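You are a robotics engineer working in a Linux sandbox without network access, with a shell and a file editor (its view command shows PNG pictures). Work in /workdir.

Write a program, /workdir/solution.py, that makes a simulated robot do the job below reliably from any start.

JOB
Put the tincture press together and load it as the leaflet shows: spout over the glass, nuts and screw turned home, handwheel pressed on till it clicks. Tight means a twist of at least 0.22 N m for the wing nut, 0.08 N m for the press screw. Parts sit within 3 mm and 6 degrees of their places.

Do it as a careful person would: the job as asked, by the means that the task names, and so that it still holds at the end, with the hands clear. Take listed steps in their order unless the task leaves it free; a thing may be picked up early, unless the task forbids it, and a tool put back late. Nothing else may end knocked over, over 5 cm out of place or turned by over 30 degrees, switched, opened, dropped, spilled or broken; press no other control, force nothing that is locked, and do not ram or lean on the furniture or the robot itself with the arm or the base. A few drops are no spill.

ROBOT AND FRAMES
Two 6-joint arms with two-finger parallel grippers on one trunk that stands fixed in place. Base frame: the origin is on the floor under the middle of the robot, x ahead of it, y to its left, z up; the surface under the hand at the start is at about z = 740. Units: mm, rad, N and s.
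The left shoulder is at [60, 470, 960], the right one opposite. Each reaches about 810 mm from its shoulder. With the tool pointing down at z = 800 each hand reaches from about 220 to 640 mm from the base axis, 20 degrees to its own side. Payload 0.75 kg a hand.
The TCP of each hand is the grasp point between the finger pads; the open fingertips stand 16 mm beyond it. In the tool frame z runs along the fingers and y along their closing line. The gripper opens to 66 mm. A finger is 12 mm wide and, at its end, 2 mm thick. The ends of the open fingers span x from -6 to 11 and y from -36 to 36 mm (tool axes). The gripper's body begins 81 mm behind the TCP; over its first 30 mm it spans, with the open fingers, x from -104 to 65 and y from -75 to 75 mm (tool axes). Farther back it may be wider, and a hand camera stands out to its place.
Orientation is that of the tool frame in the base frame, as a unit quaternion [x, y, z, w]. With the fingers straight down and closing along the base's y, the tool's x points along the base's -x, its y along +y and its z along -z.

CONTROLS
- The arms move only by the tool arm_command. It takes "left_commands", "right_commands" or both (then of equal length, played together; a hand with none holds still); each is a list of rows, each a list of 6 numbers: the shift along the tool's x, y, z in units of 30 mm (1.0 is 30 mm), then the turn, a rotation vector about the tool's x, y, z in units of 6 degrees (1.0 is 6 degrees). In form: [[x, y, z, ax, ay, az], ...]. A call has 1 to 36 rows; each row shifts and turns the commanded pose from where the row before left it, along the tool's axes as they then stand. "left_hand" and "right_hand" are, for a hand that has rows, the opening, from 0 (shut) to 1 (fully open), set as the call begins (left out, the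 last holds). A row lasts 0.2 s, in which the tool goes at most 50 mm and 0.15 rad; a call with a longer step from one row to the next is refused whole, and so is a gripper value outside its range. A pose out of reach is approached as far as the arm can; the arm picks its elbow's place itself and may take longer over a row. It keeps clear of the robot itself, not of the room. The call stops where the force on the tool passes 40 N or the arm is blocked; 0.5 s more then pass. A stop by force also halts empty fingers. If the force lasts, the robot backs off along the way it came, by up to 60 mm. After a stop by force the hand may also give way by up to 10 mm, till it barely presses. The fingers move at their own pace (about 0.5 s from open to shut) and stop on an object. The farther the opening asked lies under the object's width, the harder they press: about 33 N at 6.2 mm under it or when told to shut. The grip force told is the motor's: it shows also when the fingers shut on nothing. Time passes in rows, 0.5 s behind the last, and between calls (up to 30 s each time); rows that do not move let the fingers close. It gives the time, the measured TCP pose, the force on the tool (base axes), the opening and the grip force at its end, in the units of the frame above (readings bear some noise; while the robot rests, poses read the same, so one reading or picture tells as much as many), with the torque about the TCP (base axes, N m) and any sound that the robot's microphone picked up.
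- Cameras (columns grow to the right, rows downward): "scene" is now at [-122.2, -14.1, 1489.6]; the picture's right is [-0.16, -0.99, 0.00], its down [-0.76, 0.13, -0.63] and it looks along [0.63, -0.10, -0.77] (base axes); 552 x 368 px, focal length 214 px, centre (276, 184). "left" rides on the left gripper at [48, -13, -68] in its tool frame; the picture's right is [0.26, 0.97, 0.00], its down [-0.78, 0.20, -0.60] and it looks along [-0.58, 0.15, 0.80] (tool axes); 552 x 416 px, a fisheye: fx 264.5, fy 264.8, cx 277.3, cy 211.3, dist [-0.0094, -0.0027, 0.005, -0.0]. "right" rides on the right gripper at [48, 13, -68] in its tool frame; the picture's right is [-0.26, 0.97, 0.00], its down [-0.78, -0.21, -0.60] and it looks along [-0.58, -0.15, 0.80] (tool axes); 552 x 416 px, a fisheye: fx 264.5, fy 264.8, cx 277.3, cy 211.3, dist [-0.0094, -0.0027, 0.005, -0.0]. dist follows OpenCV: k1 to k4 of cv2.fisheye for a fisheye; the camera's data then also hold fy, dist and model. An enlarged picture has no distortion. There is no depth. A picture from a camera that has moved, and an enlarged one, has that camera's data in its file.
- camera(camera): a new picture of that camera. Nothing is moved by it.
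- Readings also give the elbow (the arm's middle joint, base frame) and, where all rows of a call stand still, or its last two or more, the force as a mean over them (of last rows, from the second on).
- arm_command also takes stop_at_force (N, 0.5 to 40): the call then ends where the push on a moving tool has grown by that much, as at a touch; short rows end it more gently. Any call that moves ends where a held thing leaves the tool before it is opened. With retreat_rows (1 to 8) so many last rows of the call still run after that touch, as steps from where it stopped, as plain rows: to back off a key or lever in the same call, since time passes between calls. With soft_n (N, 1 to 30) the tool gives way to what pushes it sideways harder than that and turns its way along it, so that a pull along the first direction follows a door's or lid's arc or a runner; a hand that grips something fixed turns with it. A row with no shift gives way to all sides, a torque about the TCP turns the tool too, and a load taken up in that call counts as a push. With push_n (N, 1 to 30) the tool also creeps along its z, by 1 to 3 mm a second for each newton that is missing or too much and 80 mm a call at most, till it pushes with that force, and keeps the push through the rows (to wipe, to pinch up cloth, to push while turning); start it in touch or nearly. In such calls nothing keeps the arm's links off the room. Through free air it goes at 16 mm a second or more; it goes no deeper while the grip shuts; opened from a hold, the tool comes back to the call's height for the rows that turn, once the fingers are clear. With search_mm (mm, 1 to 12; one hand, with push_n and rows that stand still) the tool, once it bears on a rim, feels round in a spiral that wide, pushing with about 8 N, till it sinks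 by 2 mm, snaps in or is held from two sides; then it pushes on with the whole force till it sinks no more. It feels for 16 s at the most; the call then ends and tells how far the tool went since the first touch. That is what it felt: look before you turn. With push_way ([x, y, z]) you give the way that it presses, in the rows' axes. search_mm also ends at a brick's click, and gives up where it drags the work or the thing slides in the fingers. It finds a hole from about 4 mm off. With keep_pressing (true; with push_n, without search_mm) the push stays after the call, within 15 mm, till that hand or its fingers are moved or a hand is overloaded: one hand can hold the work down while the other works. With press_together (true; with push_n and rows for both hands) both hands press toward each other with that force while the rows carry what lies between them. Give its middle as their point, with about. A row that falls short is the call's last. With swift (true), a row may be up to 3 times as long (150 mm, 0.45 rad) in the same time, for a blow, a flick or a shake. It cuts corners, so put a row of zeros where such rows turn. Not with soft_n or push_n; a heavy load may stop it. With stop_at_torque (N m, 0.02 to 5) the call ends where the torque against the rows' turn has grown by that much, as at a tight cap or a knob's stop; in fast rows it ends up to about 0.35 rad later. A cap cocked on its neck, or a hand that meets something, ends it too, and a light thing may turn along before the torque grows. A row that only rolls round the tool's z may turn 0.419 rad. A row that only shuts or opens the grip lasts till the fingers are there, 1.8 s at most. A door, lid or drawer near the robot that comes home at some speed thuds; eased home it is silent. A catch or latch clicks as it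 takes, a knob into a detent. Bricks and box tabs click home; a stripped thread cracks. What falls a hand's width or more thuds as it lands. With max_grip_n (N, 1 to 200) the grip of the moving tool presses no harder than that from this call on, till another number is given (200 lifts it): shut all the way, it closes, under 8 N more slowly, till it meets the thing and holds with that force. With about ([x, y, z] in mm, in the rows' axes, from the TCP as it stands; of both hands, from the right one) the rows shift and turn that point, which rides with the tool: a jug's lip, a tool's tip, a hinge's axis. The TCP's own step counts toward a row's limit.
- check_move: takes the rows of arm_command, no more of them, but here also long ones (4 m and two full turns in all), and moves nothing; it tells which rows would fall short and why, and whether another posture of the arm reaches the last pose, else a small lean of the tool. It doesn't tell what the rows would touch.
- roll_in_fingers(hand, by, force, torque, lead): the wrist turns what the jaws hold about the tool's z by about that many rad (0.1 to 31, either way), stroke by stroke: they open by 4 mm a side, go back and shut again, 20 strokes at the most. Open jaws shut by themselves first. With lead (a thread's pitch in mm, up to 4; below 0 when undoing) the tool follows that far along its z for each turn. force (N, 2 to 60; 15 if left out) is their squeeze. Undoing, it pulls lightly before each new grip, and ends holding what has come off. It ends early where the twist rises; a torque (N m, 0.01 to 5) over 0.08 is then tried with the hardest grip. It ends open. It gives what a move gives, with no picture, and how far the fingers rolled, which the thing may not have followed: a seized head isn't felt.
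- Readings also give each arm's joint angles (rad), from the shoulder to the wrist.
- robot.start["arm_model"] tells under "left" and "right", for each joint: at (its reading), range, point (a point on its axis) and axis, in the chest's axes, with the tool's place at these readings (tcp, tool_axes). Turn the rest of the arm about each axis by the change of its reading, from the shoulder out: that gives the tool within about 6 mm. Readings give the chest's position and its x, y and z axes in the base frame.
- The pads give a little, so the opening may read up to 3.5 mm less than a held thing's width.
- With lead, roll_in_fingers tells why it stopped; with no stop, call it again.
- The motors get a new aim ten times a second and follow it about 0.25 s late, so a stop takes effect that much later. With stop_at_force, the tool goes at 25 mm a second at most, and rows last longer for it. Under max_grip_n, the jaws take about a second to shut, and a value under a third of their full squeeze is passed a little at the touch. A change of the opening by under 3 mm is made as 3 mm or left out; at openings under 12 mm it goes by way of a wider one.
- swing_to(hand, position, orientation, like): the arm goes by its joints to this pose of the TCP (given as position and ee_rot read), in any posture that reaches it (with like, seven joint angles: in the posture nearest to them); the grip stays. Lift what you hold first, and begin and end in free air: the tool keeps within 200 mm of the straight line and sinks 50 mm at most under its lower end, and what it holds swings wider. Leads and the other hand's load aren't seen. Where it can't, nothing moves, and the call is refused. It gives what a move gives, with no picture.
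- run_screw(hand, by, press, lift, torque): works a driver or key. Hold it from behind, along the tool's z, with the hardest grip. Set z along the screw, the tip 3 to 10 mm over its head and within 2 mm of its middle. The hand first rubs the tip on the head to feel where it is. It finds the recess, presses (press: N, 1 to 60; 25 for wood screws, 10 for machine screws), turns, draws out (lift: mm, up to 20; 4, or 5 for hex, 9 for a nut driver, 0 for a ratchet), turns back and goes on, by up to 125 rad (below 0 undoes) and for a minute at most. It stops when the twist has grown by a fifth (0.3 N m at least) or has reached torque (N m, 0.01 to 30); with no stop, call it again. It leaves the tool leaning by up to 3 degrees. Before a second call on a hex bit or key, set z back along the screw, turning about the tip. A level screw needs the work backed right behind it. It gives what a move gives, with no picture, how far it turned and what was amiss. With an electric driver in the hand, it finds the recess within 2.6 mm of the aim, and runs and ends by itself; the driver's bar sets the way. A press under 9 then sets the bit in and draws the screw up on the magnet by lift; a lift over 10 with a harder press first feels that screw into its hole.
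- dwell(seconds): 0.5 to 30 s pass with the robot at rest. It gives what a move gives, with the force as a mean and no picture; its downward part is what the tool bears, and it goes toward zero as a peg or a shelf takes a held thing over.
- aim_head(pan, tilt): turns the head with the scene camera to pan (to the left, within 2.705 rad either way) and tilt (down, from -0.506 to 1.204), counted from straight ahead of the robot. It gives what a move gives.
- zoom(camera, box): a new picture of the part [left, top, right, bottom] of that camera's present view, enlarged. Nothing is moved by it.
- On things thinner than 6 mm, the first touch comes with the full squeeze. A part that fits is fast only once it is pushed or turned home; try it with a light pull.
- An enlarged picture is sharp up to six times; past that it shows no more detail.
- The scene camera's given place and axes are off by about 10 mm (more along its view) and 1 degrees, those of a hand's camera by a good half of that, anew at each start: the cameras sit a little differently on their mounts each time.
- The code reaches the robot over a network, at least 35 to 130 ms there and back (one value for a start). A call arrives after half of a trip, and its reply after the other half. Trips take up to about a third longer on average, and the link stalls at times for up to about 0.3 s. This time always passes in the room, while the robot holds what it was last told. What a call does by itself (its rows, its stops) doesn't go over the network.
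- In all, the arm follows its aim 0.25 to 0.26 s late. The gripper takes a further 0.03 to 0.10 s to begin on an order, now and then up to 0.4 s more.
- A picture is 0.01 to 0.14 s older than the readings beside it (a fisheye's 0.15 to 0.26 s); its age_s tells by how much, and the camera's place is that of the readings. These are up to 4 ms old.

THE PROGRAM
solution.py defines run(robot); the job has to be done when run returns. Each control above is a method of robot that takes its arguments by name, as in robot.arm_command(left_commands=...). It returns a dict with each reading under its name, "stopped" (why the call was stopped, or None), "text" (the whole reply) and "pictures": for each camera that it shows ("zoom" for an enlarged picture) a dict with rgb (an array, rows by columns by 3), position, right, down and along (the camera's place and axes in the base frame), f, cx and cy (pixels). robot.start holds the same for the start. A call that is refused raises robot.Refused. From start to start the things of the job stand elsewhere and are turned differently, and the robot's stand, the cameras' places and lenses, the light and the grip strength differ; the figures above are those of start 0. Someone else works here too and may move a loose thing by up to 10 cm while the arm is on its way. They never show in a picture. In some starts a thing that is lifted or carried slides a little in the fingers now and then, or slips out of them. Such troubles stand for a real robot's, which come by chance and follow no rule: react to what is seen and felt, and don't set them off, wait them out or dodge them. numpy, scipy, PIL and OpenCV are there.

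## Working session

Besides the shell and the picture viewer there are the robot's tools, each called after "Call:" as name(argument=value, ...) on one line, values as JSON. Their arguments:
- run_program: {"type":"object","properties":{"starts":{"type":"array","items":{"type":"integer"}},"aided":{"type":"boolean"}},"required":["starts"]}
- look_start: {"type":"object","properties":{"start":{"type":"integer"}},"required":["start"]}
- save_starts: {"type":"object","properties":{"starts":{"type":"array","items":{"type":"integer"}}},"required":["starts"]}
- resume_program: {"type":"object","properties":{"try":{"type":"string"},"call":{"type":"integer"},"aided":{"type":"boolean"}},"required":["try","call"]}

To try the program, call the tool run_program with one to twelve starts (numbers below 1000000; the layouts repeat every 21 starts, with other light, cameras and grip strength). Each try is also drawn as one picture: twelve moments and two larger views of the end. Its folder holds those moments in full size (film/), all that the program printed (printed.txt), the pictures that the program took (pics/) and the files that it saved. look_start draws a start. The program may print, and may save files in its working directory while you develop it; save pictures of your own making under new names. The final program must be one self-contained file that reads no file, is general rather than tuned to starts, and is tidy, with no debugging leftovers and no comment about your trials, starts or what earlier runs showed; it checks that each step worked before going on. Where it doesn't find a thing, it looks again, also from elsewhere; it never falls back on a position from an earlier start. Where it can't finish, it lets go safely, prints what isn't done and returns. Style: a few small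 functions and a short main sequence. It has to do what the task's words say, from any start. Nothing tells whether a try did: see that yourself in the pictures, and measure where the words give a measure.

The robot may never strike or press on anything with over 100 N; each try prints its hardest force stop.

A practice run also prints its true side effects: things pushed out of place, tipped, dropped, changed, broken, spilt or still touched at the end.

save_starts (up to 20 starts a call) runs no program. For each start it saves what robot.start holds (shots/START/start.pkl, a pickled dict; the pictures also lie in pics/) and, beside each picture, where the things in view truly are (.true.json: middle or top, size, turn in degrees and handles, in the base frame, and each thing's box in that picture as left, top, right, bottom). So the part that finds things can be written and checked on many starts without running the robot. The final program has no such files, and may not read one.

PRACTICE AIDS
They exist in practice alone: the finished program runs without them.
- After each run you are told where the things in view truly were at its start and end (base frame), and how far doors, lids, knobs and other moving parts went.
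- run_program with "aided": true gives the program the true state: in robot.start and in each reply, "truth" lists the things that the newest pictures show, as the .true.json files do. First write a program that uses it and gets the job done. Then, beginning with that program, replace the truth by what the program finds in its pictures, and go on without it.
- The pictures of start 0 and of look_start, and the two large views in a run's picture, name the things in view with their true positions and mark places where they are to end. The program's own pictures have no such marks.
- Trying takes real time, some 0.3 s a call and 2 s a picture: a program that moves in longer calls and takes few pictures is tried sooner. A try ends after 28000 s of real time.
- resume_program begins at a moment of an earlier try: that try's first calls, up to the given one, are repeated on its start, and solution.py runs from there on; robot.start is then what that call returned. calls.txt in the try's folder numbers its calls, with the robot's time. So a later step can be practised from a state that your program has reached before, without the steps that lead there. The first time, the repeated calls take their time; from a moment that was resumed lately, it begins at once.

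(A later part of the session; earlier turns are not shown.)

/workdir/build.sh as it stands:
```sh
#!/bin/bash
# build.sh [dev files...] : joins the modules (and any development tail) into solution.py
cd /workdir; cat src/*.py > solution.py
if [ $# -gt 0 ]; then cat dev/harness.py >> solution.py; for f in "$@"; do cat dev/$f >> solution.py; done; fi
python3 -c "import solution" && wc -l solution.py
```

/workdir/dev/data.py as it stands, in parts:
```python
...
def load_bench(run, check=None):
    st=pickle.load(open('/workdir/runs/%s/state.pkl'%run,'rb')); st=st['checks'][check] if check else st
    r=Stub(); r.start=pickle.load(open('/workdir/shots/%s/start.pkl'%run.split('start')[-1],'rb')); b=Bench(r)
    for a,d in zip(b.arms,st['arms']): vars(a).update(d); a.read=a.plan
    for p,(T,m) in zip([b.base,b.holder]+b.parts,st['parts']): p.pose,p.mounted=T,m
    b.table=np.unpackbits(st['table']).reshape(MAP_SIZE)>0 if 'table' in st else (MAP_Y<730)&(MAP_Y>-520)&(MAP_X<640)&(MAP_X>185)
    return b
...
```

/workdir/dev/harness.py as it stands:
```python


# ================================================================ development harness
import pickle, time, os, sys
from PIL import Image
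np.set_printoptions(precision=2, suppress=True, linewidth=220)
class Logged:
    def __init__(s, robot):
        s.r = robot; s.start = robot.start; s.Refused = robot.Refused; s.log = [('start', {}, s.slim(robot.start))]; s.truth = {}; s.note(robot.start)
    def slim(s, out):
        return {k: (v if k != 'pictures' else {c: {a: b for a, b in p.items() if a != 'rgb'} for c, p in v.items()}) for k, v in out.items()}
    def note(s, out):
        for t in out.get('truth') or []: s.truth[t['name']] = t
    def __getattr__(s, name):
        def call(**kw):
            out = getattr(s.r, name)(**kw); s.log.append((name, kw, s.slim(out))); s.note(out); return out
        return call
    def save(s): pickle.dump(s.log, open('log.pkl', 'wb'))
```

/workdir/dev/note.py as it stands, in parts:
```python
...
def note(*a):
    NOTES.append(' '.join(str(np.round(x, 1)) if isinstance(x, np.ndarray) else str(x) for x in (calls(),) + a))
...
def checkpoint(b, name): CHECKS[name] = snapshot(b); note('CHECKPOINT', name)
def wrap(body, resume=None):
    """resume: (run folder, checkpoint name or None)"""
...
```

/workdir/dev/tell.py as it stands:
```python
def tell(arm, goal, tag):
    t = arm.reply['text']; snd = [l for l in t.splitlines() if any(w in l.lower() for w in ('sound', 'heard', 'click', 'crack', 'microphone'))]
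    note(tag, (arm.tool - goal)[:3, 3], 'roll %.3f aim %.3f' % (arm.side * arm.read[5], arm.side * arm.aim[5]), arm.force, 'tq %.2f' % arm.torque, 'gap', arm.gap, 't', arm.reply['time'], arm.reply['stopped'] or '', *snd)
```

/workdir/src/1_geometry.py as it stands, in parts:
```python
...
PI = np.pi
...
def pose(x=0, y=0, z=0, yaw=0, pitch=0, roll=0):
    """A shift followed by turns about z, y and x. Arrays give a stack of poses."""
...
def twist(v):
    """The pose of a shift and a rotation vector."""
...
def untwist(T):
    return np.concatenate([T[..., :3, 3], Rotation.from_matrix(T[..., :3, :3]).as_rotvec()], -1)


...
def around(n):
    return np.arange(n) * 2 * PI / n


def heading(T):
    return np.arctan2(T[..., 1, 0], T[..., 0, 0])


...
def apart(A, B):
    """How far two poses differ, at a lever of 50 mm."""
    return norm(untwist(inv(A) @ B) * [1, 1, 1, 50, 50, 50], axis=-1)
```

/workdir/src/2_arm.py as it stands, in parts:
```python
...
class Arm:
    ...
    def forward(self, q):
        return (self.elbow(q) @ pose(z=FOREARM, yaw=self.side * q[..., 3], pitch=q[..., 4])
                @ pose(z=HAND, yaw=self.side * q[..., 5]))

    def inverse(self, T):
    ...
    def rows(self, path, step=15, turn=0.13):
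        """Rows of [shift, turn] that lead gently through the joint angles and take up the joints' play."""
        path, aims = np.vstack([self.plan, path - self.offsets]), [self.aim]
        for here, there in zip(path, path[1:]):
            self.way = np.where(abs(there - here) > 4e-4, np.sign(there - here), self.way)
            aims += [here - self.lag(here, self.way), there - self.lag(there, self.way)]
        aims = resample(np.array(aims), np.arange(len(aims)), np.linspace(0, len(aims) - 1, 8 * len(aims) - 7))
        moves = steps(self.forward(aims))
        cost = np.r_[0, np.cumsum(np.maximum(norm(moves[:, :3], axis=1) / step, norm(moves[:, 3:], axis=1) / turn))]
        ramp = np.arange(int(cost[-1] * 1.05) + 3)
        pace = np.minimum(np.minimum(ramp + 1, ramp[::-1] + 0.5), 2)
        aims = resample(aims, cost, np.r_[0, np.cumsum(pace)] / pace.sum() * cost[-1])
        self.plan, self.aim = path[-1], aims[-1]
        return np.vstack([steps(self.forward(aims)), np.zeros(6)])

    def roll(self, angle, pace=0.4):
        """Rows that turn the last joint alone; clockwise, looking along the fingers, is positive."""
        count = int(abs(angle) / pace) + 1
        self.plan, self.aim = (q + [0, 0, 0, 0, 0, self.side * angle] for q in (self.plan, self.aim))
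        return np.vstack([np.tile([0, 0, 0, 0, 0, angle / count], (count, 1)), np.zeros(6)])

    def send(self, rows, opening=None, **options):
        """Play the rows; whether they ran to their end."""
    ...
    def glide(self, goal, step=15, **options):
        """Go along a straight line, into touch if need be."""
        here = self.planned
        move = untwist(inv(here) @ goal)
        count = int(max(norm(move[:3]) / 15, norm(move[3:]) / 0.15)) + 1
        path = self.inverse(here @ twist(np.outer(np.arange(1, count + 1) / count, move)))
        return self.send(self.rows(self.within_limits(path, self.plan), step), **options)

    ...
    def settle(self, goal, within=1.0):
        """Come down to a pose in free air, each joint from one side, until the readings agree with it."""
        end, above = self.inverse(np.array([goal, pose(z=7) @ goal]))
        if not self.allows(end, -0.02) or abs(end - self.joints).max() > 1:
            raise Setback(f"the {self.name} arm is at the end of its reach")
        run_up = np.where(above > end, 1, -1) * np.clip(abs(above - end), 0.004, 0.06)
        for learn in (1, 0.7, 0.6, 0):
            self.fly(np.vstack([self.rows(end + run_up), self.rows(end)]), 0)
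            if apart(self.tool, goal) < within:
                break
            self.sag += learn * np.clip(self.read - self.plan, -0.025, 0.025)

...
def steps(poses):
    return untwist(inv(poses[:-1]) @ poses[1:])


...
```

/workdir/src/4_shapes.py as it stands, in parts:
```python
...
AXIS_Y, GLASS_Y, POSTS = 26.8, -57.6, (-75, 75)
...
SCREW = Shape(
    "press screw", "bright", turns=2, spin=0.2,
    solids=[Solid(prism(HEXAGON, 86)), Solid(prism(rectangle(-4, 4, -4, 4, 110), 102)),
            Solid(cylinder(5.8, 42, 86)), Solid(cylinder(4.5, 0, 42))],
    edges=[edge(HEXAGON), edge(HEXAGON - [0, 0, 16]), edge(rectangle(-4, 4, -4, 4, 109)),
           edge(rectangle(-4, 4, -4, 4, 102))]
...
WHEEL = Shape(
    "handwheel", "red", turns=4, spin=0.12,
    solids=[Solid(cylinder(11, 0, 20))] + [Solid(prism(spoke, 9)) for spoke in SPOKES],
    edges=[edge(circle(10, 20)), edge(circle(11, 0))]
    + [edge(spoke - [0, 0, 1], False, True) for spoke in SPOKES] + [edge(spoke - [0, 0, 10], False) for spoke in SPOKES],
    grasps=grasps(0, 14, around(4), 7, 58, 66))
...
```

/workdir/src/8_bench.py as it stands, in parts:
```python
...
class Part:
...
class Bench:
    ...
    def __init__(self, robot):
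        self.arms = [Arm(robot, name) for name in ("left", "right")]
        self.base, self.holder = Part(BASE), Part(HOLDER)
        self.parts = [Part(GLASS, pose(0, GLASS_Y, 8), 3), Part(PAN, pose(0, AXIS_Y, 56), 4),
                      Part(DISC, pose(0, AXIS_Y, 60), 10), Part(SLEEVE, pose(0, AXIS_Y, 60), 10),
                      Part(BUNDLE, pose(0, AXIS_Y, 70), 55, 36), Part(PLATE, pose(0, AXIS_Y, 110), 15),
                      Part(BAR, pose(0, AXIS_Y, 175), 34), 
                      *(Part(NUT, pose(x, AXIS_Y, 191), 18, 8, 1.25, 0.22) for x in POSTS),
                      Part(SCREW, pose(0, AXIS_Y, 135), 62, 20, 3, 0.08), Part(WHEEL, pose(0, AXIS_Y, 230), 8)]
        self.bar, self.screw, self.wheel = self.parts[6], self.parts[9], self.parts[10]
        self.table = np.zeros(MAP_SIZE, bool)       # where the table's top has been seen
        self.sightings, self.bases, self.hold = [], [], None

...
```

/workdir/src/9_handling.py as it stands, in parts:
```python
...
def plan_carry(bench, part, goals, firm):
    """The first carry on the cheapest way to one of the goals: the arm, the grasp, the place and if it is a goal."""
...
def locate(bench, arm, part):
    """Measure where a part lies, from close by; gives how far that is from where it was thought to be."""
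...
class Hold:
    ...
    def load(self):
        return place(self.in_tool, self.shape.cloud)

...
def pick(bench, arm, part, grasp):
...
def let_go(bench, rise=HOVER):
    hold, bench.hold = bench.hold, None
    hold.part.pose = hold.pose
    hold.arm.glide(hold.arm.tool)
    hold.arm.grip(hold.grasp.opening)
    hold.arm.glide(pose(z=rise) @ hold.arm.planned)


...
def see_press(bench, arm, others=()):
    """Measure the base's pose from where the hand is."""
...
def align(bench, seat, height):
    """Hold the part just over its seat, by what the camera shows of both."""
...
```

```bash
cd /workdir && cat runs/026*/notes.txt | grep -v CHECK | cut -c1-150
```

```text
551 hand press screw 0.75 gap 21.1 [-0.4  0.2 -2.6  0.1  0.2  0.8]
552 press 0.85 [ 0.4  1.4 -0.4  0.2  0.1  0. ]
552 off [-0.7  6.9 11.3  0.7  0.2  0. ]
556 hand press screw 0.74 gap 21.1 [-0.4  0.2 -2.7  0.4  0.1  0.7]
557 press 0.78 [-0.2  0.   0.2  0.   0.   0. ]
557 off [-0.3  0.9 -0.  -0.   0.3 -0. ]
558 depth 55 [ 0.4  1.  57.2] [ 8.5 -3.3  1.5]
559 depth 17.5 [ 0.3 -1.6 19.4] [2.6 0.  3.9]
563 press 0.85 [ 0.5 -0.4  0.  -0.  -0.  -0. ]
564 locate press screw 0.76 [-0.5  1.3 -3. ]
564 SEATED [-0.3  0.  16.4 -0.2  0.1 90.9]
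566 locate press screw 0.82 [-0.3 -0.3 -0.3]
568 locate press screw 0.82 [-0.1 -0.9  0.2]
569 at [ 0.2  0.5 -2.   0.  -0.2  0.4]
569 to go 16.328209855951627
570 turn 0 [ 0.2  0.  16.6] roll 2.005 aim 2.027 [ 1.5 -1.   6.6] tq 0.07 gap 20.8 t 1266.3 
572 turn 1 [-0.3 -0.8 13.3] roll 2.002 aim 2.027 [ 0.1 -1.1  6.1] tq 0.09 gap 20.8 t 1278.3 
574 turn 2 [-0.4 -0.4  8.8] roll 2.004 aim 2.027 [-0.1 -0.4  1.9] tq 0.11 gap 20.8 t 1290.6 
576 turn 3 [0.2 0.1 6.7] roll 2.005 aim 2.027 [-1.8 -0.7  1.8] tq 0.05 gap 20.8 t 1303.0 
578 turn 4 [-0.7 -0.9  4.5] roll 2.004 aim 2.027 [-2.3  0.3  0.3] tq 0.09 gap 20.8 t 1315.8 
580 turn 5 [ 0.2 -0.4  2.8] roll 2.005 aim 2.027 [ 1.4 -1.6  4.7] tq 0.08 gap 20.8 t 1327.3 
582 turn 6 [ 0.3  0.  -0.1] roll 2.011 aim 2.027 [-2.4  1.  -0.5] tq 0.07 gap 20.8 t 1338.5 
584 turn 7 [ 0.1 -0.8 -2.4] roll 2.009 aim 2.027 [-4.1  0.8  0.1] tq 0.06 gap 20.8 t 1352.9 
586 turn 8 [-0.2 -0.2 -4.5] roll 2.005 aim 2.027 [-1.9  0.   0.6] tq 0.08 gap 20.8 t 1365.6 
588 turn 9 [ 0.2 -0.3 -6.8] roll 2.014 aim 2.027 [-1.1  0.5  2.5] tq 0.07 gap 20.8 t 1378.8 
590 turn 10 [ 0.4 -0.4 -8.5] roll -0.304 aim -0.281 [ 0.  -0.3  1.8] tq -0.21 gap 19.5 t 1386.0 stopped in row 9 (left hand): the torque grew by the a
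591 more [444.2 322.4 970.1] roll -0.286 aim -0.246 [ 0.6 -1.6  1.8] tq 0.33 gap 19.5 t 1387.4 
595 press 0.85 [-0.9 -0.6 -0.4 -0.   0.1  0.1]
596 locate press screw 0.85 [ 0.1  0.7 10.4]
596 HOME [-0.1 -0.8  1.8 -0.2  0.7 90. ]
```

```bash
cd /workdir/dev && cat > t18.py <<'E'
from data import *
log=pickle.load(open('/workdir/runs/017_start14/log.pkl','rb')); b=load_bench('017_start14')
def sim(h,dp,dq,per_row=True,drow=None):
    arm=b.arms[h=='right']; st=log[0][2]; p=np.array(st[h+'_position']); R=Rotation.from_quat(st[h+'_ee_rot']); out=[]
    for name,kw,o in log[1:]:
        if h+'_commands' not in kw: continue
        rows=np.array(kw[h+'_commands'])
        if drow: rows=rows.round(drow)
        for i,r in enumerate(rows):
            p=p+R.apply(r[:3]*30); R=R*Rotation.from_rotvec(r[3:]*np.radians(6))
            if per_row or i==len(rows)-1:
                if dp is not None: p=p.round(dp)
                if dq is not None: R=Rotation.from_quat(R.as_quat().round(dq))
        q=arm.inverse(twist(np.r_[p,R.as_rotvec()])); read=np.array(o[h+'_joint angles'])[[0,1,3,4,5,6]]
        out.append((read-q+PI)%(2*PI)-PI)
    return np.array(out)*1000
for a in [(None,None),(1,None),(1,3),(1,4),(None,3),(None,4),(1,3,False),(1,4,False),(None,None,True,2),(None,None,True,3)]:
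    r=sim('left',*a); print(a,r.std(0).round(1),r[-40:].mean(0).round(1))
E
python3 t18.py
```

```text
(None, None) [ 5.1 10.5  7.9  6.7  5.   5.9] [-3.6  9.9 -9.4 -1.3  7.9  1.8]
(1, None) [ 5.8 10.7  7.4  6.8  5.6  5.7] [ -6.2   6.4 -11.2  -0.9  13.1  -1. ]
(1, 3) [17.1 24.1 28.8 22.6 21.6 34.4] [-28.4  22.6 -24.5  52.   38.6 -91.4]
(1, 4) [ 6.3 10.8  9.1  6.8  5.7  6. ] [-9.   0.5 -0.9 -0.3  6.9 -7.9]
(None, 3) [15.8 23.6 27.9 22.4 20.5 33. ] [-25.6  19.1 -20.8  51.5  38.5 -88.5]
(None, 4) [ 5.  10.3  7.8  6.8  4.7  5.8] [-2.4  6.6 -4.3 -1.1  4.3 -1. ]
(1, 3, False) [ 5.3 10.7  8.3  6.3  6.1  5.9] [ -2.6  14.7 -10.6  -0.5   8.8   0.9]
(1, 4, False) [ 5.2 10.5  7.9  6.6  4.9  6. ] [-4.   9.6 -8.4 -1.3  7.7  1.9]
(None, None, True, 2) [ 6.9 11.8 17.1 10.4  8.3 12.6] [-13.5  -5.7  27.9 -13.  -16.1  13.4]
(None, None, True, 3) [ 5.2 10.4  7.6  6.8  4.9  5.7] [-4.4  7.5 -9.1 -0.6  9.8 -1.9]
```

```bash
cd /workdir/dev && cat > t19.py <<'E'
from data import *
b=load_bench('017_start14'); arm=b.arms[0]; h='left'
def sim(run,first,c0,c1,dp):
    log=pickle.load(open(f'/workdir/runs/{run}/log.pkl','rb')); st=log[c0-first][2]
    p=np.array(st[h+'_position']); R=Rotation.from_quat(st[h+'_ee_rot']); out=[]
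    for name,kw,o in log[c0-first+1:c1-first+1]:
        for r in np.array(kw[h+'_commands']):
            p=p+R.apply(r[:3]*30); R=R*Rotation.from_rotvec(r[3:]*np.radians(6))
            if dp is not None: p=p.round(dp)
        if 'stop_at_torque' in kw: out.append(np.array(o[h+'_position'])-p); n=len(kw[h+'_commands'])
    return np.array(out).T,n
for a in (('026_start14',549,569,589),('025_start14',440,495,521)):
    for dp in (None,1): print(a[0],dp,*sim(*a,dp),sep='\n')
E
python3 t19.py
```

```text
026_start14
None
[[ 0.48 -0.73 -0.25  0.14 -0.17  0.22  0.2  -0.21 -0.22  0.16]
 [-0.47 -1.45 -0.83 -0.6  -0.98 -0.66 -0.54 -0.62 -0.9  -0.58]
 [ 0.51 -1.69 -4.08 -4.68 -5.57 -6.07 -7.36 -8.06 -8.55 -9.45]]
28
026_start14
1
[[ 0.5 -0.7 -0.2  0.2 -0.1  0.3  0.3 -0.1 -0.1  0.3]
 [-0.5 -1.5 -0.9 -0.7 -1.1 -0.8 -0.7 -0.8 -1.1 -0.8]
 [ 0.3 -1.1 -2.7 -2.5 -2.6 -2.3 -2.8 -2.7 -2.4 -2.5]]
28
025_start14
None
[[-0.31  2.09  2.28  1.88  0.97  0.97  1.16  2.26  2.16  1.55  2.15  2.74  2.44]
 [-0.49  2.52  2.63  2.23  1.64  1.85  2.85  3.86  4.07  3.37  4.18  4.89  5.09]
 [ 0.28 -4.19 -5.26 -5.64 -5.51 -5.08 -4.46 -4.03 -3.5  -3.18 -2.85 -2.24 -2.24]]
28
025_start14
1
[[-0.3  2.1  2.3  1.9  1.   1.   1.2  2.3  2.2  1.6  2.2  2.8  2.5]
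 [-0.5  2.5  2.6  2.2  1.6  1.8  2.8  3.8  4.   3.3  4.1  4.8  5. ]
 [ 0.5 -4.6 -6.3 -7.3 -7.8 -8.  -8.  -8.2 -8.3 -8.6 -8.9 -8.9 -8.9]]
28
```

```bash
cd /workdir && python3 - <<'E'
f='/workdir/src/2_arm.py'; s=open(f).read()
s=s.replace('''        return np.vstack([steps(self.forward(aims)), np.zeros(6)])''','''        poses = self.forward(aims)
        poses[:, :3, 3] = poses[:, :3, 3].round(1)      # as the controller rounds each row
        return np.vstack([steps(poses), np.zeros(6)])''')
open(f,'w').write(s)
E
cd dev && cat > t20.py <<'E'
from data import *
log=pickle.load(open('/workdir/runs/017_start14/log.pkl','rb')); b=load_bench('017_start14'); h='left'
arm=b.arms[0]; st=log[0][2]; p=np.array(st[h+'_position']); R=Rotation.from_quat(st[h+'_ee_rot']); last=None
for i,(name,kw,o) in enumerate(log):
    if h+'_commands' not in kw: continue
    Q=[]
    for r in np.array(kw[h+'_commands']):
        p=(p+R.apply(r[:3]*30)).round(1); R=R*Rotation.from_rotvec(r[3:]*np.radians(6)); Q.append(arm.inverse(twist(np.r_[p,R.as_rotvec()])))
    q=Q[-1]; read=np.array(o[h+'_joint angles'])[[0,1,3,4,5,6]]
    if 86<i<106 or 148<i<156 or 203<i<210 or 230<i<238: print(i,len(Q),'daim',((q-last[0])*1000).round(0),'dread',((read-last[1])*1000).round(0),'res',((read-q)*1000).round(0), 'lastrow',((Q[-1]-Q[-4])*1000).round(0))
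    last=q,read
E
python3 t20.py
```

```text
87 8 daim [  2.  23.  14. -14. -39.   6.] dread [  0.  19.  17. -13. -32.   5.] res [ -5.   2. -12.   2.  12.  -3.] lastrow [  3.  11.   5.  -3. -16.   3.]
88 10 daim [ 1.  1. -2.  4. -7.  3.] dread [-2.  0. -7.  6. -3. -2.] res [ -8.   1. -17.   3.  16.  -9.] lastrow [  5.  17.   8.  -5. -21.   5.]
89 10 daim [ 2.  1.  4. -1. -3.  3.] dread [ 7.  0.  5. -2. -9. 14.] res [ -3.   1. -15.   3.  10.   2.] lastrow [  5.  17.   7.  -5. -21.   5.]
90 10 daim [-2.  0. -0. -0.  3. -5.] dread [-1.  0.  0.  0.  2. -5.] res [ -2.   0. -15.   3.   9.   2.] lastrow [  5.  17.   7.  -5. -20.   5.]
93 10 daim [ 1. -2.  4. -2. -5.  1.] dread [  0.   0.   6.  -2. -12.  -2.] res [ -2.   2. -13.   2.   2.  -1.] lastrow [  5.  17.   7.  -5. -21.   5.]
94 10 daim [-2. -1. -3.  0. 10. -1.] dread [-6. -7. -2. -2. 19. -3.] res [ -6.  -4. -12.   0.  11.  -3.] lastrow [  5.  17.   8.  -5. -21.   5.]
95 10 daim [ 3.  4. -0.  2. -7.  1.] dread [  6.  12. -11.   2.   0.   7.] res [ -3.   4. -23.   0.  18.   2.] lastrow [  5.  17.   7.  -5. -21.   5.]
96 10 daim [-1. -4.  6.  0. -5. -3.] dread [ -6. -12.  16.   2. -14.  -7.] res [ -8.  -5. -13.   2.   9.  -2.] lastrow [  5.  17.   7.  -5. -21.   5.]
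99 10 daim [-1.  3. -5.  1.  6.  1.] dread [ 0.  5. -5.  2.  7. -4.] res [ -7.  -2. -13.   3.  10.  -7.] lastrow [  5.  17.   7.  -5. -20.   5.]
100 10 daim [ 3.  3. -6. -2.  5.  7.] dread [ 2.  7. -4. -2. -2.  6.] res [ -8.   1. -11.   3.   3.  -8.] lastrow [  5.  17.   7.  -5. -21.   5.]
101 10 daim [ 1. -2. -1. -0.  4.  1.] dread [ 5. -5. -3. -4.  9.  3.] res [ -4.  -1. -13.  -1.   8.  -5.] lastrow [  5.  17.   8.  -5. -21.   5.]
102 10 daim [-3.  1.  1.  2. -2. -1.] dread [-5.  0.  2.  4.  2.  2.] res [ -6.  -2. -12.   1.  12.  -2.] lastrow [  5.  17.   7.  -5. -21.   5.]
105 6 daim [  1.  22.   8.  -3. -31.   4.] dread [  0.  19.   5.   0. -27.   0.] res [ -7.  -5. -16.   3.  16.  -6.] lastrow [ 0.  6.  3. -1. -9.  1.]
150 10 daim [ 14.  -8.  16. -31. -23.  35.] dread [ 14.  -5.  20. -30. -30.  33.] res [-11.  -2. -11.   1.   8.  -3.] lastrow [  4.  13.   5.   4. -17.  -4.]
151 10 daim [ 3. -6. -0. -8.  4.  1.] dread [  4.  -6.   0. -12.   9.   4.] res [-10.  -2. -11.  -3.  13.   0.] lastrow [  6.  16.   8.   5. -20.  -5.]
152 10 daim [-1. -0. -0.  3. -3. -2.] dread [-2. -5.  3.  3. -5. -2.] res [-11.  -7.  -8.  -3.  11.   0.] lastrow [  6.  16.   8.   5. -20.  -5.]
153 10 daim [ 0.  3. -2.  1.  0. -1.] dread [ 0.  9. -9.  2.  7.  2.] res [-11.  -1. -15.  -2.  18.   3.] lastrow [  6.  16.   8.   5. -20.  -5.]
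205 9 daim [ -1.  23.  21.  -4. -42.   2.] dread [  0.  26.  11. -11. -30.   9.] res [ -7.   2. -25.  -6.  23.   9.] lastrow [  7.  10.  11.   6. -21.  -6.]
206 10 daim [ -2.  -2.   8.   5. -11.  -8.] dread [ -5.  -5.  16.   9. -19. -16.] res [-10.  -1. -18.  -1.  14.   0.] lastrow [  5.  11.  13.   5. -22.  -5.]
207 10 daim [ 2.  2. -5. -3.  6.  6.] dread [ 5.  5. -7. -5.  7. 13.] res [ -7.   1. -20.  -3.  15.   8.] lastrow [  5.  11.  13.   5. -22.  -5.]
208 10 daim [-1. -1. -0.  0.  1. -2.] dread [-4. -2. -4.  2.  8. -6.] res [-10.   0. -23.  -2.  23.   4.] lastrow [  5.  11.  13.   5. -22.  -5.]
232 8 daim [  8.  26.  14.  -2. -38.   1.] dread [ -5.  25.  13.  -8. -36.   6.] res [ -6.  -2. -21.  -5.  18.  10.] lastrow [  7.  10.  11.   6. -21.  -6.]
233 10 daim [ 1.  2.  0.  4. -2. -5.] dread [  0.   1.   7.   7.  -9. -11.] res [ -7.  -3. -15.  -2.  11.   4.] lastrow [  5.  12.  12.   5. -22.  -5.]
234 10 daim [ 0.  1. -4. -2.  5.  4.] dread [ 2.  4. -6. -2.  5.  5.] res [ -6.   0. -16.  -2.  11.   6.] lastrow [  5.  12.  13.   5. -22.  -5.]
235 10 daim [-1. -2.  1. -0.  1.  0.] dread [-4. -5.  2.  3.  2. -5.] res [ -9.  -2. -15.   1.  12.   1.] lastrow [  5.  12.  13.   5. -22.  -5.]
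```

```bash
cd /workdir/dev && cat > t21.py <<'E'
from data import *
log=pickle.load(open('/workdir/runs/017_start14/log.pkl','rb')); b=load_bench('017_start14'); h='left'
arm=b.arms[0]; st=log[0][2]; p=np.array(st[h+'_position']); R=Rotation.from_quat(st[h+'_ee_rot']); last=None
for i,(name,kw,o) in enumerate(log):
    if h+'_commands' not in kw: continue
    for r in np.array(kw[h+'_commands']):
        p=(p+R.apply(r[:3]*30)).round(1); R=R*Rotation.from_rotvec(r[3:]*np.radians(6))
    P=np.array(o[h+'_position']); Q=Rotation.from_quat(o[h+'_ee_rot'])
    if 87<i<103 or 205<i<209 or 232<i<236: print(i,p,P-p,(R.as_quat()*1000).round(1),(Q.as_quat()*1000).round(0),((Q*R.inv()).as_rotvec()*1000).round(0),o['time'],o[h+'_joint angles'])
E
python3 t21.py
```

```text
88 [452.4 364.7 825.7] [3.7 1.5 3. ] [ 15.8 999.8 -11.1   2.2] [  16. 1000.  -12.    1.] [-2.  2. -0.] 230.0 [0.244, 0.398, 0.0, 1.836, 0.03, 0.899, 0.195]
89 [451.4 364.3 824.6] [ 3.9 -0.3  3.8] [ 15.6 999.8 -10.4   1.8] [  11. 1000.  -12.    4.] [-3. -4.  9.] 232.6 [0.251, 0.398, 0.0, 1.841, 0.028, 0.89, 0.209]
90 [451.1 365.4 824.5] [ 4.  -0.6  3.2] [ 17.1 999.8 -10.1   0.2] [  13. 1000.  -12.    3.] [-4. -5.  8.] 235.2 [0.25, 0.398, 0.0, 1.841, 0.028, 0.892, 0.204]
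93 [450.9 365.4 824.3] [ 4.8 -0.2  2.4] [ 17.3 999.8  -9.8   1.9] [  15. 1000.  -12.    7.] [ -5. -10.   5.] 238.4 [0.25, 0.398, 0.0, 1.847, 0.026, 0.88, 0.202]
94 [450.3 366.3 825.4] [3.7 1.7 4.5] [ 16.6 999.8  -9.3  -1.1] [  15. 1000.  -10.    2.] [-2. -6.  3.] 240.9 [0.244, 0.391, 0.0, 1.845, 0.024, 0.899, 0.199]
95 [450.8 364.8 823.7] [4.8 0.1 3.3] [ 16.6 999.8 -10.2  -0. ] [  14. 1000.  -11.    0.] [-2.  0.  5.] 243.5 [0.25, 0.403, 0.0, 1.834, 0.026, 0.899, 0.206]
96 [450.2 365.5 823.8] [4.3 2.  4.6] [ 17.3 999.8 -10.6   1.4] [  12. 1000.  -12.    5.] [-3. -7. 11.] 246.1 [0.244, 0.391, 0.0, 1.85, 0.028, 0.885, 0.199]
99 [450.5 365.5 823.8] [4.3 1.7 4.4] [ 16.1 999.8 -10.7  -0.7] [  15. 1000.  -12.    2.] [-3. -5.  2.] 249.3 [0.244, 0.396, 0.0, 1.845, 0.03, 0.892, 0.195]
100 [451.1 364.4 823.8] [4.3 1.8 2.4] [ 14.8 999.8  -9.6  -1.6] [  14. 1000.  -11.    2.] [-3. -7.  2.] 251.9 [0.246, 0.403, 0.0, 1.841, 0.028, 0.89, 0.201]
101 [450.9 364.2 825. ] [3.9 0.6 3.8] [ 14.9 999.8  -9.5  -2.1] [  15. 1000.  -10.    2.] [-1. -8. -0.] 254.5 [0.251, 0.398, 0.0, 1.838, 0.024, 0.899, 0.204]
102 [450.9 364.9 824.5] [3.7 1.4 3.7] [ 13.5 999.9 -10.3  -2.3] [  11. 1000.  -11.    0.] [-1. -5.  5.] 257.1 [0.246, 0.398, 0.0, 1.84, 0.028, 0.901, 0.206]
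206 [444.8 314.6 901.8] [4.7 2.8 5.4] [285.  958.3 -22.    2. ] [280. 960. -22.   6.] [-2. -8. 11.] 442.8 [0.353, 0.288, 0.0, 1.709, 0.047, 1.133, -0.236]
207 [445.  314.2 902.2] [4.1 2.  4.9] [283.9 958.6 -20.6   0.5] [278. 960. -19.   3.] [ 2. -5. 12.] 445.4 [0.358, 0.293, 0.0, 1.702, 0.042, 1.14, -0.223]
208 [445.1 314.5 902.7] [4.5 2.7 6.6] [284.6 958.4 -20.7   0.8] [278. 960. -20.   1.] [ 1. -1. 14.] 448.0 [0.354, 0.291, 0.0, 1.698, 0.044, 1.148, -0.229]
233 [441.1 314.7 894.2] [3.9 2.3 5.1] [971.8 234.9  -1.2  20.2] [971. 240.   2.  21.] [-0. -6. 11.] 490.1 [0.363, 0.279, 0.0, 1.751, 0.037, 1.084, -2.311]
234 [441.5 314.7 895.1] [4.1 1.5 4.5] [971.6 236.   -1.4  19.2] [970. 241.   1.  19.] [ 1. -4. 11.] 492.7 [0.365, 0.283, 0.0, 1.745, 0.035, 1.089, -2.306]
235 [441.4 315.2 895.9] [4.  1.7 5.4] [971.5 236.4  -1.1  19.2] [970. 241.   1.  21.] [-3. -5. 10.] 495.3 [0.361, 0.278, 0.0, 1.747, 0.038, 1.091, -2.311]
```

```bash
cd /workdir && python3 - <<'E'
f='/workdir/src/2_arm.py'; s=open(f).read()
s=s.replace('for learn in (1, 0.7, 0.6, 0):','for learn in (0.8, 0.5, 0.3, 0):')
open(f,'w').write(s)
f='/workdir/src/1_geometry.py'; s=open(f).read()
s=s.replace('''    """How far two poses differ, at a lever of 50 mm."""
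    return norm(untwist(inv(A) @ B) * [1, 1, 1, 50, 50, 50], axis=-1)''','''    """How far two poses differ: their height counts half and their turn at a lever of 40 mm."""
    return norm(np.r_[(A - B)[:3, 3] * [1, 1, 0.5], untwist(inv(A) @ B)[3:] * 40])''')
open(f,'w').write(s)
f='/workdir/src/8_bench.py'; s=open(f).read()
s=s.replace('Part(SCREW, pose(0, AXIS_Y, 135), 62, 20, 3, 0.08), Part(WHEEL, pose(0, AXIS_Y, 230), 8)','Part(SCREW, pose(0, AXIS_Y, 138), 59, 15, 3, 0.08), Part(WHEEL, pose(0, AXIS_Y, 240), 8, 3)')
open(f,'w').write(s)
E
cat > dev/x8.py <<'E'
def body(b, robot):
    part = b.wheel
    part.seat = inv(b.base.pose) @ b.screw.pose @ pose(z=102); part.seat = pose(0, AXIS_Y, part.seat[2, 3], heading(part.seat)); note(part.seat[2, 3])
    arm, grasp, spot, final = plan_carry(b, part, b.base.pose @ part.seat @ pose(yaw=around(4)), True)
    pick(b, arm, part, grasp); seat = inv(b.base.pose) @ spot
    goal = align(b, seat, 12); checkpoint(b, 'aligned')
    for z in (6, 3, 0, -2, -4, -6, -8, -10):
        arm.glide(pose(z=z) @ goal, 3); tell(arm, goal, 'down %d' % z)
        if 'click' in arm.reply['text']: note(arm.reply['text'].split('head pan')[-1], list(arm.reply)); break
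    checkpoint(b, 'down')
    let_go(b); see_press(b, arm); locate(b, arm, part); note('SEATED', untwist(inv(b.base.pose @ seat) @ part.pose) * DEG)
run = wrap(body, ('026_start14', None))
E
./build.sh note.py aid.py tell.py x8.py
```

```text
1185 solution.py
```

Call:
resume_program(try="026_start14", call=596, aided=true)

```text
start 14: the program ran to its end; ended at 1468 s after 40 calls; force stops 0; side effects: none; picture: runs/027_start14/film.png
truly, at the start (base frame, mm): tincture press base middle [447.0, 294.0, 844.0], turned -3.0 degrees; dram glass middle [274.0, 582.0, 762.0], turned 78.0 degrees; spouted drip pan middle [410.0, 493.0, 749.0], turned -85.0 degrees; grooved drain disc middle [290.0, 491.0, 745.0], turned 83.0 degrees; perforated sleeve middle [406.0, 671.0, 772.0], turned 128.0 degrees; muslin herb bundle middle [532.0, 534.0, 760.0], turned 94.0 degrees; black press plate middle [318.0, 24.0, 757.0], turned -85.0 degrees; green crossbar middle [543.0, 149.0, 751.0], turned 12.0 degrees; wing nut middle [479.0, -48.0, 748.0], turned 93.0 degrees; wing nut middle [431.0, -104.0, 748.0], turned 100.0 degrees; press screw middle [526.0, 35.0, 803.0], turned -89.0 degrees; red handwheel middle [266.0, 129.0, 750.0], turned 139.0 degrees; press screw holder middle [526.0, 35.0, 760.0], turned -89.0 degrees
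truly, at the end (base frame, mm): tincture press base middle [448.0, 295.0, 844.0], turned -2.0 degrees; dram glass middle [445.0, 238.0, 770.0], turned -18.0 degrees; spouted drip pan middle [445.0, 304.0, 805.0], turned -12.0 degrees; grooved drain disc middle [450.0, 322.0, 805.0], turned 121.0 degrees; perforated sleeve middle [450.0, 322.0, 832.0], turned -78.0 degrees; muslin herb bundle middle [449.0, 323.0, 830.0], turned -79.0 degrees; black press plate middle [450.0, 323.0, 867.0], turned -77.0 degrees; green crossbar middle [449.0, 321.0, 926.0], turned -2.0 degrees; wing nut middle [374.0, 324.0, 942.0], turned 89.0 degrees; wing nut middle [524.0, 318.0, 942.0], turned -123.0 degrees; press screw middle [449.0, 321.0, 934.0], turned 88.0 degrees; red handwheel middle [449.0, 321.0, 991.0], turned 87.0 degrees; press screw holder middle [524.0, 38.0, 760.0], turned -88.0 degrees
real 65
```

```bash
cd /workdir && cat runs/027*/notes.txt | grep -v CHECK | cut -c1-250
```

```text
596 238.84174260650929
596 plan handwheel left goal cost 0+1+0 tilt 0.00
600 locate handwheel 0.86 [-5.3  0.8 -0.3]
605 locate handwheel 0.85 [ 0.   0.1 -0.1]
606 at [ 3.   1.3 -2.6  0.   0.5  0.5]
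609 hand handwheel 0.81 gap 57.0 [-1.9 -0.1  0.8 -0.4 -1.2 -0.4]
612 hand handwheel 0.83 gap 57.0 [-1.7 -0.2  0.4 -0.6 -1.5 -0.5]
613 press 0.80 [ 0.6 -0.9  0.2 -0.   0.  -0.1]
613 off [ 4.8  9.6 10.2  0.7 -1.2  0.4]
618 hand handwheel 0.86 gap 57.0 [-1.7 -0.2  0.5 -0.6 -1.4 -0.6]
619 press 0.84 [ 0.1  0.1 -0.3 -0.   0.  -0.1]
619 off [ 0.6  0.9 -3.6  0.3  0.2  0.1]
622 hand handwheel 0.83 gap 57.0 [-1.7 -0.2  0.4 -0.6 -1.5 -0.5]
623 press 0.87 [-0.2 -0.3 -0.3 -0.1 -0.1  0.1]
623 off [-0.7 -0.6  0.6  0.1 -0.1 -0. ]
624 down 6 [ 1.7 -1.1  9.5] roll -1.859 aim -1.830 [ 2.8 -1.1 10.8] tq 0.06 gap 57.0 t 1452.7 
625 down 3 [0.5 0.6 3.2] roll -1.859 aim -1.830 [ 1.6 -1.   3.2] tq 0.07 gap 57.0 t 1454.2 
626 down 0 [1.  0.4 3.3] roll -1.859 aim -1.830 [ 1.  -0.9  7.3] tq 0.08 gap 57.0 t 1455.8 
627 down -2 [1.1 0.4 2.7] roll -1.857 aim -1.830 [-0.2 -0.2 13.2] tq 0.06 gap 57.0 t 1457.2 
628 down -4 [ 1.3 -0.1  3. ] roll -1.855 aim -1.830 [-0.6 -0.8 14.5] tq 0.05 gap 57.0 t 1458.6 
629 down -6 [1.1 0.  2.4] roll -1.855 aim -1.830 [-1.6  0.7 16.1] tq 0.04 gap 57.0 t 1460.0 
630 down -8 [1.  0.1 2.4] roll -1.855 aim -1.829 [-1.5  0.3 16.2] tq 0.00 gap 57.0 t 1461.3 
631 down -10 [0.9 0.1 2.1] roll -1.855 aim -1.829 [-1.7 -0.1 18. ] tq -0.00 gap 57.0 t 1462.7 
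635 press 0.82 [ 0.2 -0.1  0.4 -0.  -0.  -0. ]
636 locate handwheel 0.80 [-0.6  0.5  0. ]
636 SEATED [ 0.4 -0.6  1.8 -0.7 -0.  -0.4]
```

```bash
cd /workdir && python3 - <<'E'
import pickle
log=pickle.load(open('runs/027_start14/log.pkl','rb'))
for i in range(28,38): print(i+596,log[i][0],[k for k in log[i][2] if not k.startswith(('left','right','chest'))], log[i][2]['text'].split('head pan')[-1][20:200])
E
cat > dev/x8.py <<'E'
def body(b, robot):
    arm = b.hold.arm; goal = arm.tool
    for n in (15, 20, 25, 30):
        arm.send(np.zeros((8, 6)), push_n=n); tell(arm, goal, 'push %d' % n); note(arm.reply['text'].split('head pan')[-1])
    for z in (2, 4, 6, 8, 10, 12):
        arm.glide(pose(z=z) @ goal, 3); tell(arm, goal, 'up %d' % z)
run = wrap(body, ('027_start14', 'down'))
E
./build.sh note.py aid.py tell.py x8.py
```

```text
624 arm_command ['stopped', 'text', 'time', 'head pan, tilt', 'truth', 'pictures'] 7]
625 arm_command ['stopped', 'text', 'time', 'head pan, tilt', 'truth', 'pictures'] 7]
626 arm_command ['stopped', 'text', 'time', 'head pan, tilt', 'truth', 'pictures'] 7]
627 arm_command ['stopped', 'text', 'time', 'head pan, tilt', 'truth', 'pictures'] 7]
628 arm_command ['stopped', 'text', 'time', 'head pan, tilt', 'truth', 'pictures'] 7]
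629 arm_command ['stopped', 'text', 'time', 'head pan, tilt', 'truth', 'pictures'] 7]
630 arm_command ['stopped', 'text', 'time', 'head pan, tilt', 'truth', 'pictures'] 7]
631 arm_command ['stopped', 'text', 'time', 'head pan, tilt', 'truth', 'pictures'] 7]
632 arm_command ['stopped', 'text', 'time', 'head pan, tilt', 'truth', 'pictures'] 7]
633 arm_command ['stopped', 'text', 'time', 'head pan, tilt', 'truth', 'pictures'] 7]
1180 solution.py
```

Call:
resume_program(try="027_start14", call=631, aided=true)

```text
start 14: the program ran to its end; ended at 1482 s after 10 calls; force stops 0; side effects: press wheel is still touched; picture: runs/028_start14/film.png
truly, at the start (base frame, mm): tincture press base middle [447.0, 294.0, 844.0], turned -3.0 degrees; dram glass middle [274.0, 582.0, 762.0], turned 78.0 degrees; spouted drip pan middle [410.0, 493.0, 749.0], turned -85.0 degrees; grooved drain disc middle [290.0, 491.0, 745.0], turned 83.0 degrees; perforated sleeve middle [406.0, 671.0, 772.0], turned 128.0 degrees; muslin herb bundle middle [532.0, 534.0, 760.0], turned 94.0 degrees; black press plate middle [318.0, 24.0, 757.0], turned -85.0 degrees; green crossbar middle [543.0, 149.0, 751.0], turned 12.0 degrees; wing nut middle [479.0, -48.0, 748.0], turned 93.0 degrees; wing nut middle [431.0, -104.0, 748.0], turned 100.0 degrees; press screw middle [526.0, 35.0, 803.0], turned -89.0 degrees; red handwheel middle [266.0, 129.0, 750.0], turned 139.0 degrees; press screw holder middle [526.0, 35.0, 760.0], turned -89.0 degrees
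truly, at the end (base frame, mm): tincture press base middle [448.0, 296.0, 844.0], turned -2.0 degrees; dram glass middle [445.0, 238.0, 770.0], turned -18.0 degrees; spouted drip pan middle [446.0, 304.0, 805.0], turned -12.0 degrees; perforated sleeve middle [450.0, 322.0, 832.0], turned -78.0 degrees; black press plate middle [451.0, 323.0, 867.0], turned -77.0 degrees; green crossbar middle [449.0, 321.0, 926.0], turned -2.0 degrees; wing nut middle [374.0, 325.0, 942.0], turned 89.0 degrees; wing nut middle [524.0, 318.0, 942.0], turned -123.0 degrees; press screw middle [449.0, 321.0, 934.0], turned 88.0 degrees; red handwheel middle [449.0, 321.0, 990.0], turned 87.0 degrees; press screw holder middle [524.0, 38.0, 760.0], turned -88.0 degrees; tincture press leaflet middle [741.0, 617.0, 873.0], turned -83.0 degrees
real 21
```

```bash
cd /workdir && cat runs/028*/notes.txt | grep -v CHECK | cut -c1-250
```

```text
632 push 15 [-0.   0.  -0.1] roll -1.855 aim -1.829 [-0.8 -1.2 17.5] tq 0.06 gap 57.0 t 1464.9 
632 , tilt: [0.543, 0.887]
633 push 20 [-0.4  0.2 -0.9] roll -1.855 aim -1.829 [-3.4  1.  23.3] tq 0.01 gap 57.0 t 1467.1  heard: snap
633 , tilt: [0.543, 0.887]
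heard: snap
634 push 25 [ 0.1 -0.  -1.3] roll -1.855 aim -1.829 [-4.   1.5 27.3] tq 0.04 gap 57.0 t 1469.3 
634 , tilt: [0.543, 0.887]
635 push 30 [  0.3  -2.  -17.9] roll -1.855 aim -1.829 [-7.1  2.7 23.9] tq 0.01 gap 53.6 t 1472.0 
635 , tilt: [0.543, 0.887]
636 up 2 [ -0.6  -1.  -17.3] roll -1.857 aim -1.829 [-3.6 -0.7 -8.4] tq -0.04 gap 53.6 t 1475.2 
637 up 4 [ -0.5  -1.1 -17. ] roll -1.857 aim -1.829 [-4.5 -1.8 -9.6] tq 0.01 gap 53.6 t 1476.5 
638 up 6 [ -0.8  -1.  -17. ] roll -1.857 aim -1.830 [ -4.4  -1.  -12.8] tq -0.05 gap 53.6 t 1477.9 
639 up 8 [ -1.2  -1.7 -16.4] roll -1.857 aim -1.830 [ -3.1  -2.5 -15.2] tq -0.07 gap 53.6 t 1479.3 
640 up 10 [ -1.2  -1.7 -16.3] roll -1.857 aim -1.830 [ -3.9  -1.5 -16. ] tq -0.03 gap 53.6 t 1480.7 
641 up 12 [ -1.2  -1.7 -16.3] roll -1.857 aim -1.830 [ -4.4  -1.7 -17.6] tq -0.03 gap 53.9 t 1482.1 
```

```bash
cd /workdir && sed -i "s/('sound', 'heard', 'click', 'crack', 'microphone')/('heard',)/" dev/tell.py && cat > dev/x8.py <<'E'
def body(b, robot):
    arm = b.arms[0]; goal = arm.tool
    for n in range(22):
        arm.send(np.vstack([arm.roll(0.012 if n < 8 else 0.04), np.zeros((2, 6))])); tell(arm, goal, 'more')
run = wrap(body, ('026_start14', 'press screw stop'))
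E
./build.sh note.py aid.py tell.py x8.py
```

```text
1178 solution.py
```

Call:
resume_program(try="026_start14", call=590)

```text
start 14: the program ran to its end; ended at 1416 s after 22 calls; force stops 0; side effects: press screw is still touched; picture: runs/029_start14/film.png
truly, at the start (base frame, mm): tincture press base middle [447.0, 294.0, 844.0], turned -3.0 degrees; dram glass middle [274.0, 582.0, 762.0], turned 78.0 degrees; spouted drip pan middle [410.0, 493.0, 749.0], turned -85.0 degrees; grooved drain disc middle [290.0, 491.0, 745.0], turned 83.0 degrees; perforated sleeve middle [406.0, 671.0, 772.0], turned 128.0 degrees; muslin herb bundle middle [532.0, 534.0, 760.0], turned 94.0 degrees; black press plate middle [318.0, 24.0, 757.0], turned -85.0 degrees; green crossbar middle [543.0, 149.0, 751.0], turned 12.0 degrees; wing nut middle [479.0, -48.0, 748.0], turned 93.0 degrees; wing nut middle [431.0, -104.0, 748.0], turned 100.0 degrees; press screw middle [526.0, 35.0, 803.0], turned -89.0 degrees; red handwheel middle [266.0, 129.0, 750.0], turned 139.0 degrees; press screw holder middle [526.0, 35.0, 760.0], turned -89.0 degrees
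truly, at the end (base frame, mm): tincture press base middle [448.0, 296.0, 844.0], turned -2.0 degrees; dram glass middle [445.0, 238.0, 770.0], turned -18.0 degrees; spouted drip pan middle [445.0, 304.0, 805.0], turned -12.0 degrees; perforated sleeve middle [450.0, 322.0, 832.0], turned -78.0 degrees; black press plate middle [450.0, 323.0, 867.0], turned -77.0 degrees; green crossbar middle [449.0, 321.0, 926.0], turned -2.0 degrees; wing nut middle [374.0, 325.0, 942.0], turned 89.0 degrees; press screw middle [449.0, 321.0, 934.0], turned 88.0 degrees; red handwheel middle [266.0, 129.0, 750.0], turned 139.0 degrees; press screw holder middle [524.0, 38.0, 760.0], turned -88.0 degrees; tincture press leaflet middle [741.0, 617.0, 873.0], turned -83.0 degrees
real 37
```

```bash
cd /workdir && cat runs/029*/notes.txt | grep -v CHECK | cut -c1-250
```

```text
591 more [0. 0. 0.] roll -0.305 aim -0.269 [ 1.8 -1.7  1.4] tq 0.17 gap 19.5 t 1387.4 
592 more [0. 0. 0.] roll -0.298 aim -0.257 [2.2 0.4 1.7] tq 0.27 gap 19.5 t 1388.8 
593 more [0. 0. 0.] roll -0.288 aim -0.245 [-0.7  0.3  1.1] tq 0.39 gap 19.5 t 1390.1 
594 more [0. 0. 0.] roll -0.284 aim -0.233 [-1.4 -1.6  0.5] tq 0.62 gap 19.5 t 1391.5 
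595 more [0. 0. 0.] roll -0.271 aim -0.221 [-0.5 -1.3  0.3] tq 0.58 gap 19.5 t 1392.9 
596 more [ 0.4 -0.1 -0. ] roll -0.258 aim -0.209 [ 1.1 -1.4  1.2] tq 0.56 gap 19.8 t 1394.3 
597 more [-0.1  0.1 -0.6] roll -0.248 aim -0.197 [ 1.1 -1.9  1.3] tq 0.59 gap 19.8 t 1395.7 
598 more [-0.2 -0.1 -0.6] roll -0.236 aim -0.185 [ 1.1 -1.   1. ] tq 0.59 gap 20.1 t 1397.0 
599 more [-0.2 -0.1 -0.6] roll -0.195 aim -0.145 [-0.2 -2.1  0.8] tq 0.62 gap 20.5 t 1398.4 
600 more [-0.6  0.  -0.6] roll -0.154 aim -0.105 [-1.1 -0.6 -0.6] tq 0.57 gap 20.8 t 1399.8 
601 more [-0.9  0.2 -0.6] roll -0.112 aim -0.065 [-0.4 -0.3  1.5] tq 0.56 gap 21.1 t 1401.2 
602 more [-1.4  0.8 -0.6] roll -0.066 aim -0.025 [-2.8  0.1 -0.1] tq 0.50 gap 21.4 t 1402.6 
603 more [-1.5  0.4 -0.6] roll -0.037 aim 0.015 [-4.1  0.2  0. ] tq 0.54 gap 21.7 t 1404.0 
604 more [-1.5  0.4 -0.6] roll 0.007 aim 0.055 [-2.7 -0.2  1. ] tq 0.40 gap 22.0 t 1405.3 
605 more [-1.4  0.5 -0.6] roll 0.047 aim 0.095 [-1.7 -0.5 -0.3] tq 0.43 gap 22.0 t 1406.7 
606 more [-1.4  0.5 -0.6] roll 0.089 aim 0.135 [-4.4  0.1 -1.2] tq 0.44 gap 22.3 t 1408.1 
607 more [-0.7  0.5  0. ] roll 0.134 aim 0.175 [-3.5  1.6 -2.3] tq 0.34 gap 22.3 t 1409.5 
608 more [-0.8  0.1  0. ] roll 0.166 aim 0.215 [-1.3  0.8  0.3] tq 0.36 gap 22.3 t 1410.9 
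609 more [-0.8  0.1 -0.8] roll 0.220 aim 0.255 [-2.   0.2 -1.3] tq 0.33 gap 22.3 t 1412.3 
610 more [-0.8  0.1 -0.8] roll 0.253 aim 0.295 [-0.8 -0.4  0.2] tq 0.32 gap 22.3 t 1413.7 
611 more [-1.3  0.5 -0.8] roll 0.297 aim 0.335 [-4.7  1.3 -2.5] tq 0.27 gap 22.3 t 1415.0 
612 more [-0.7  0.3 -0.8] roll 0.339 aim 0.375 [-3.6  0.4  0.3] tq 0.14 gap 22.0 t 1416.4 
```

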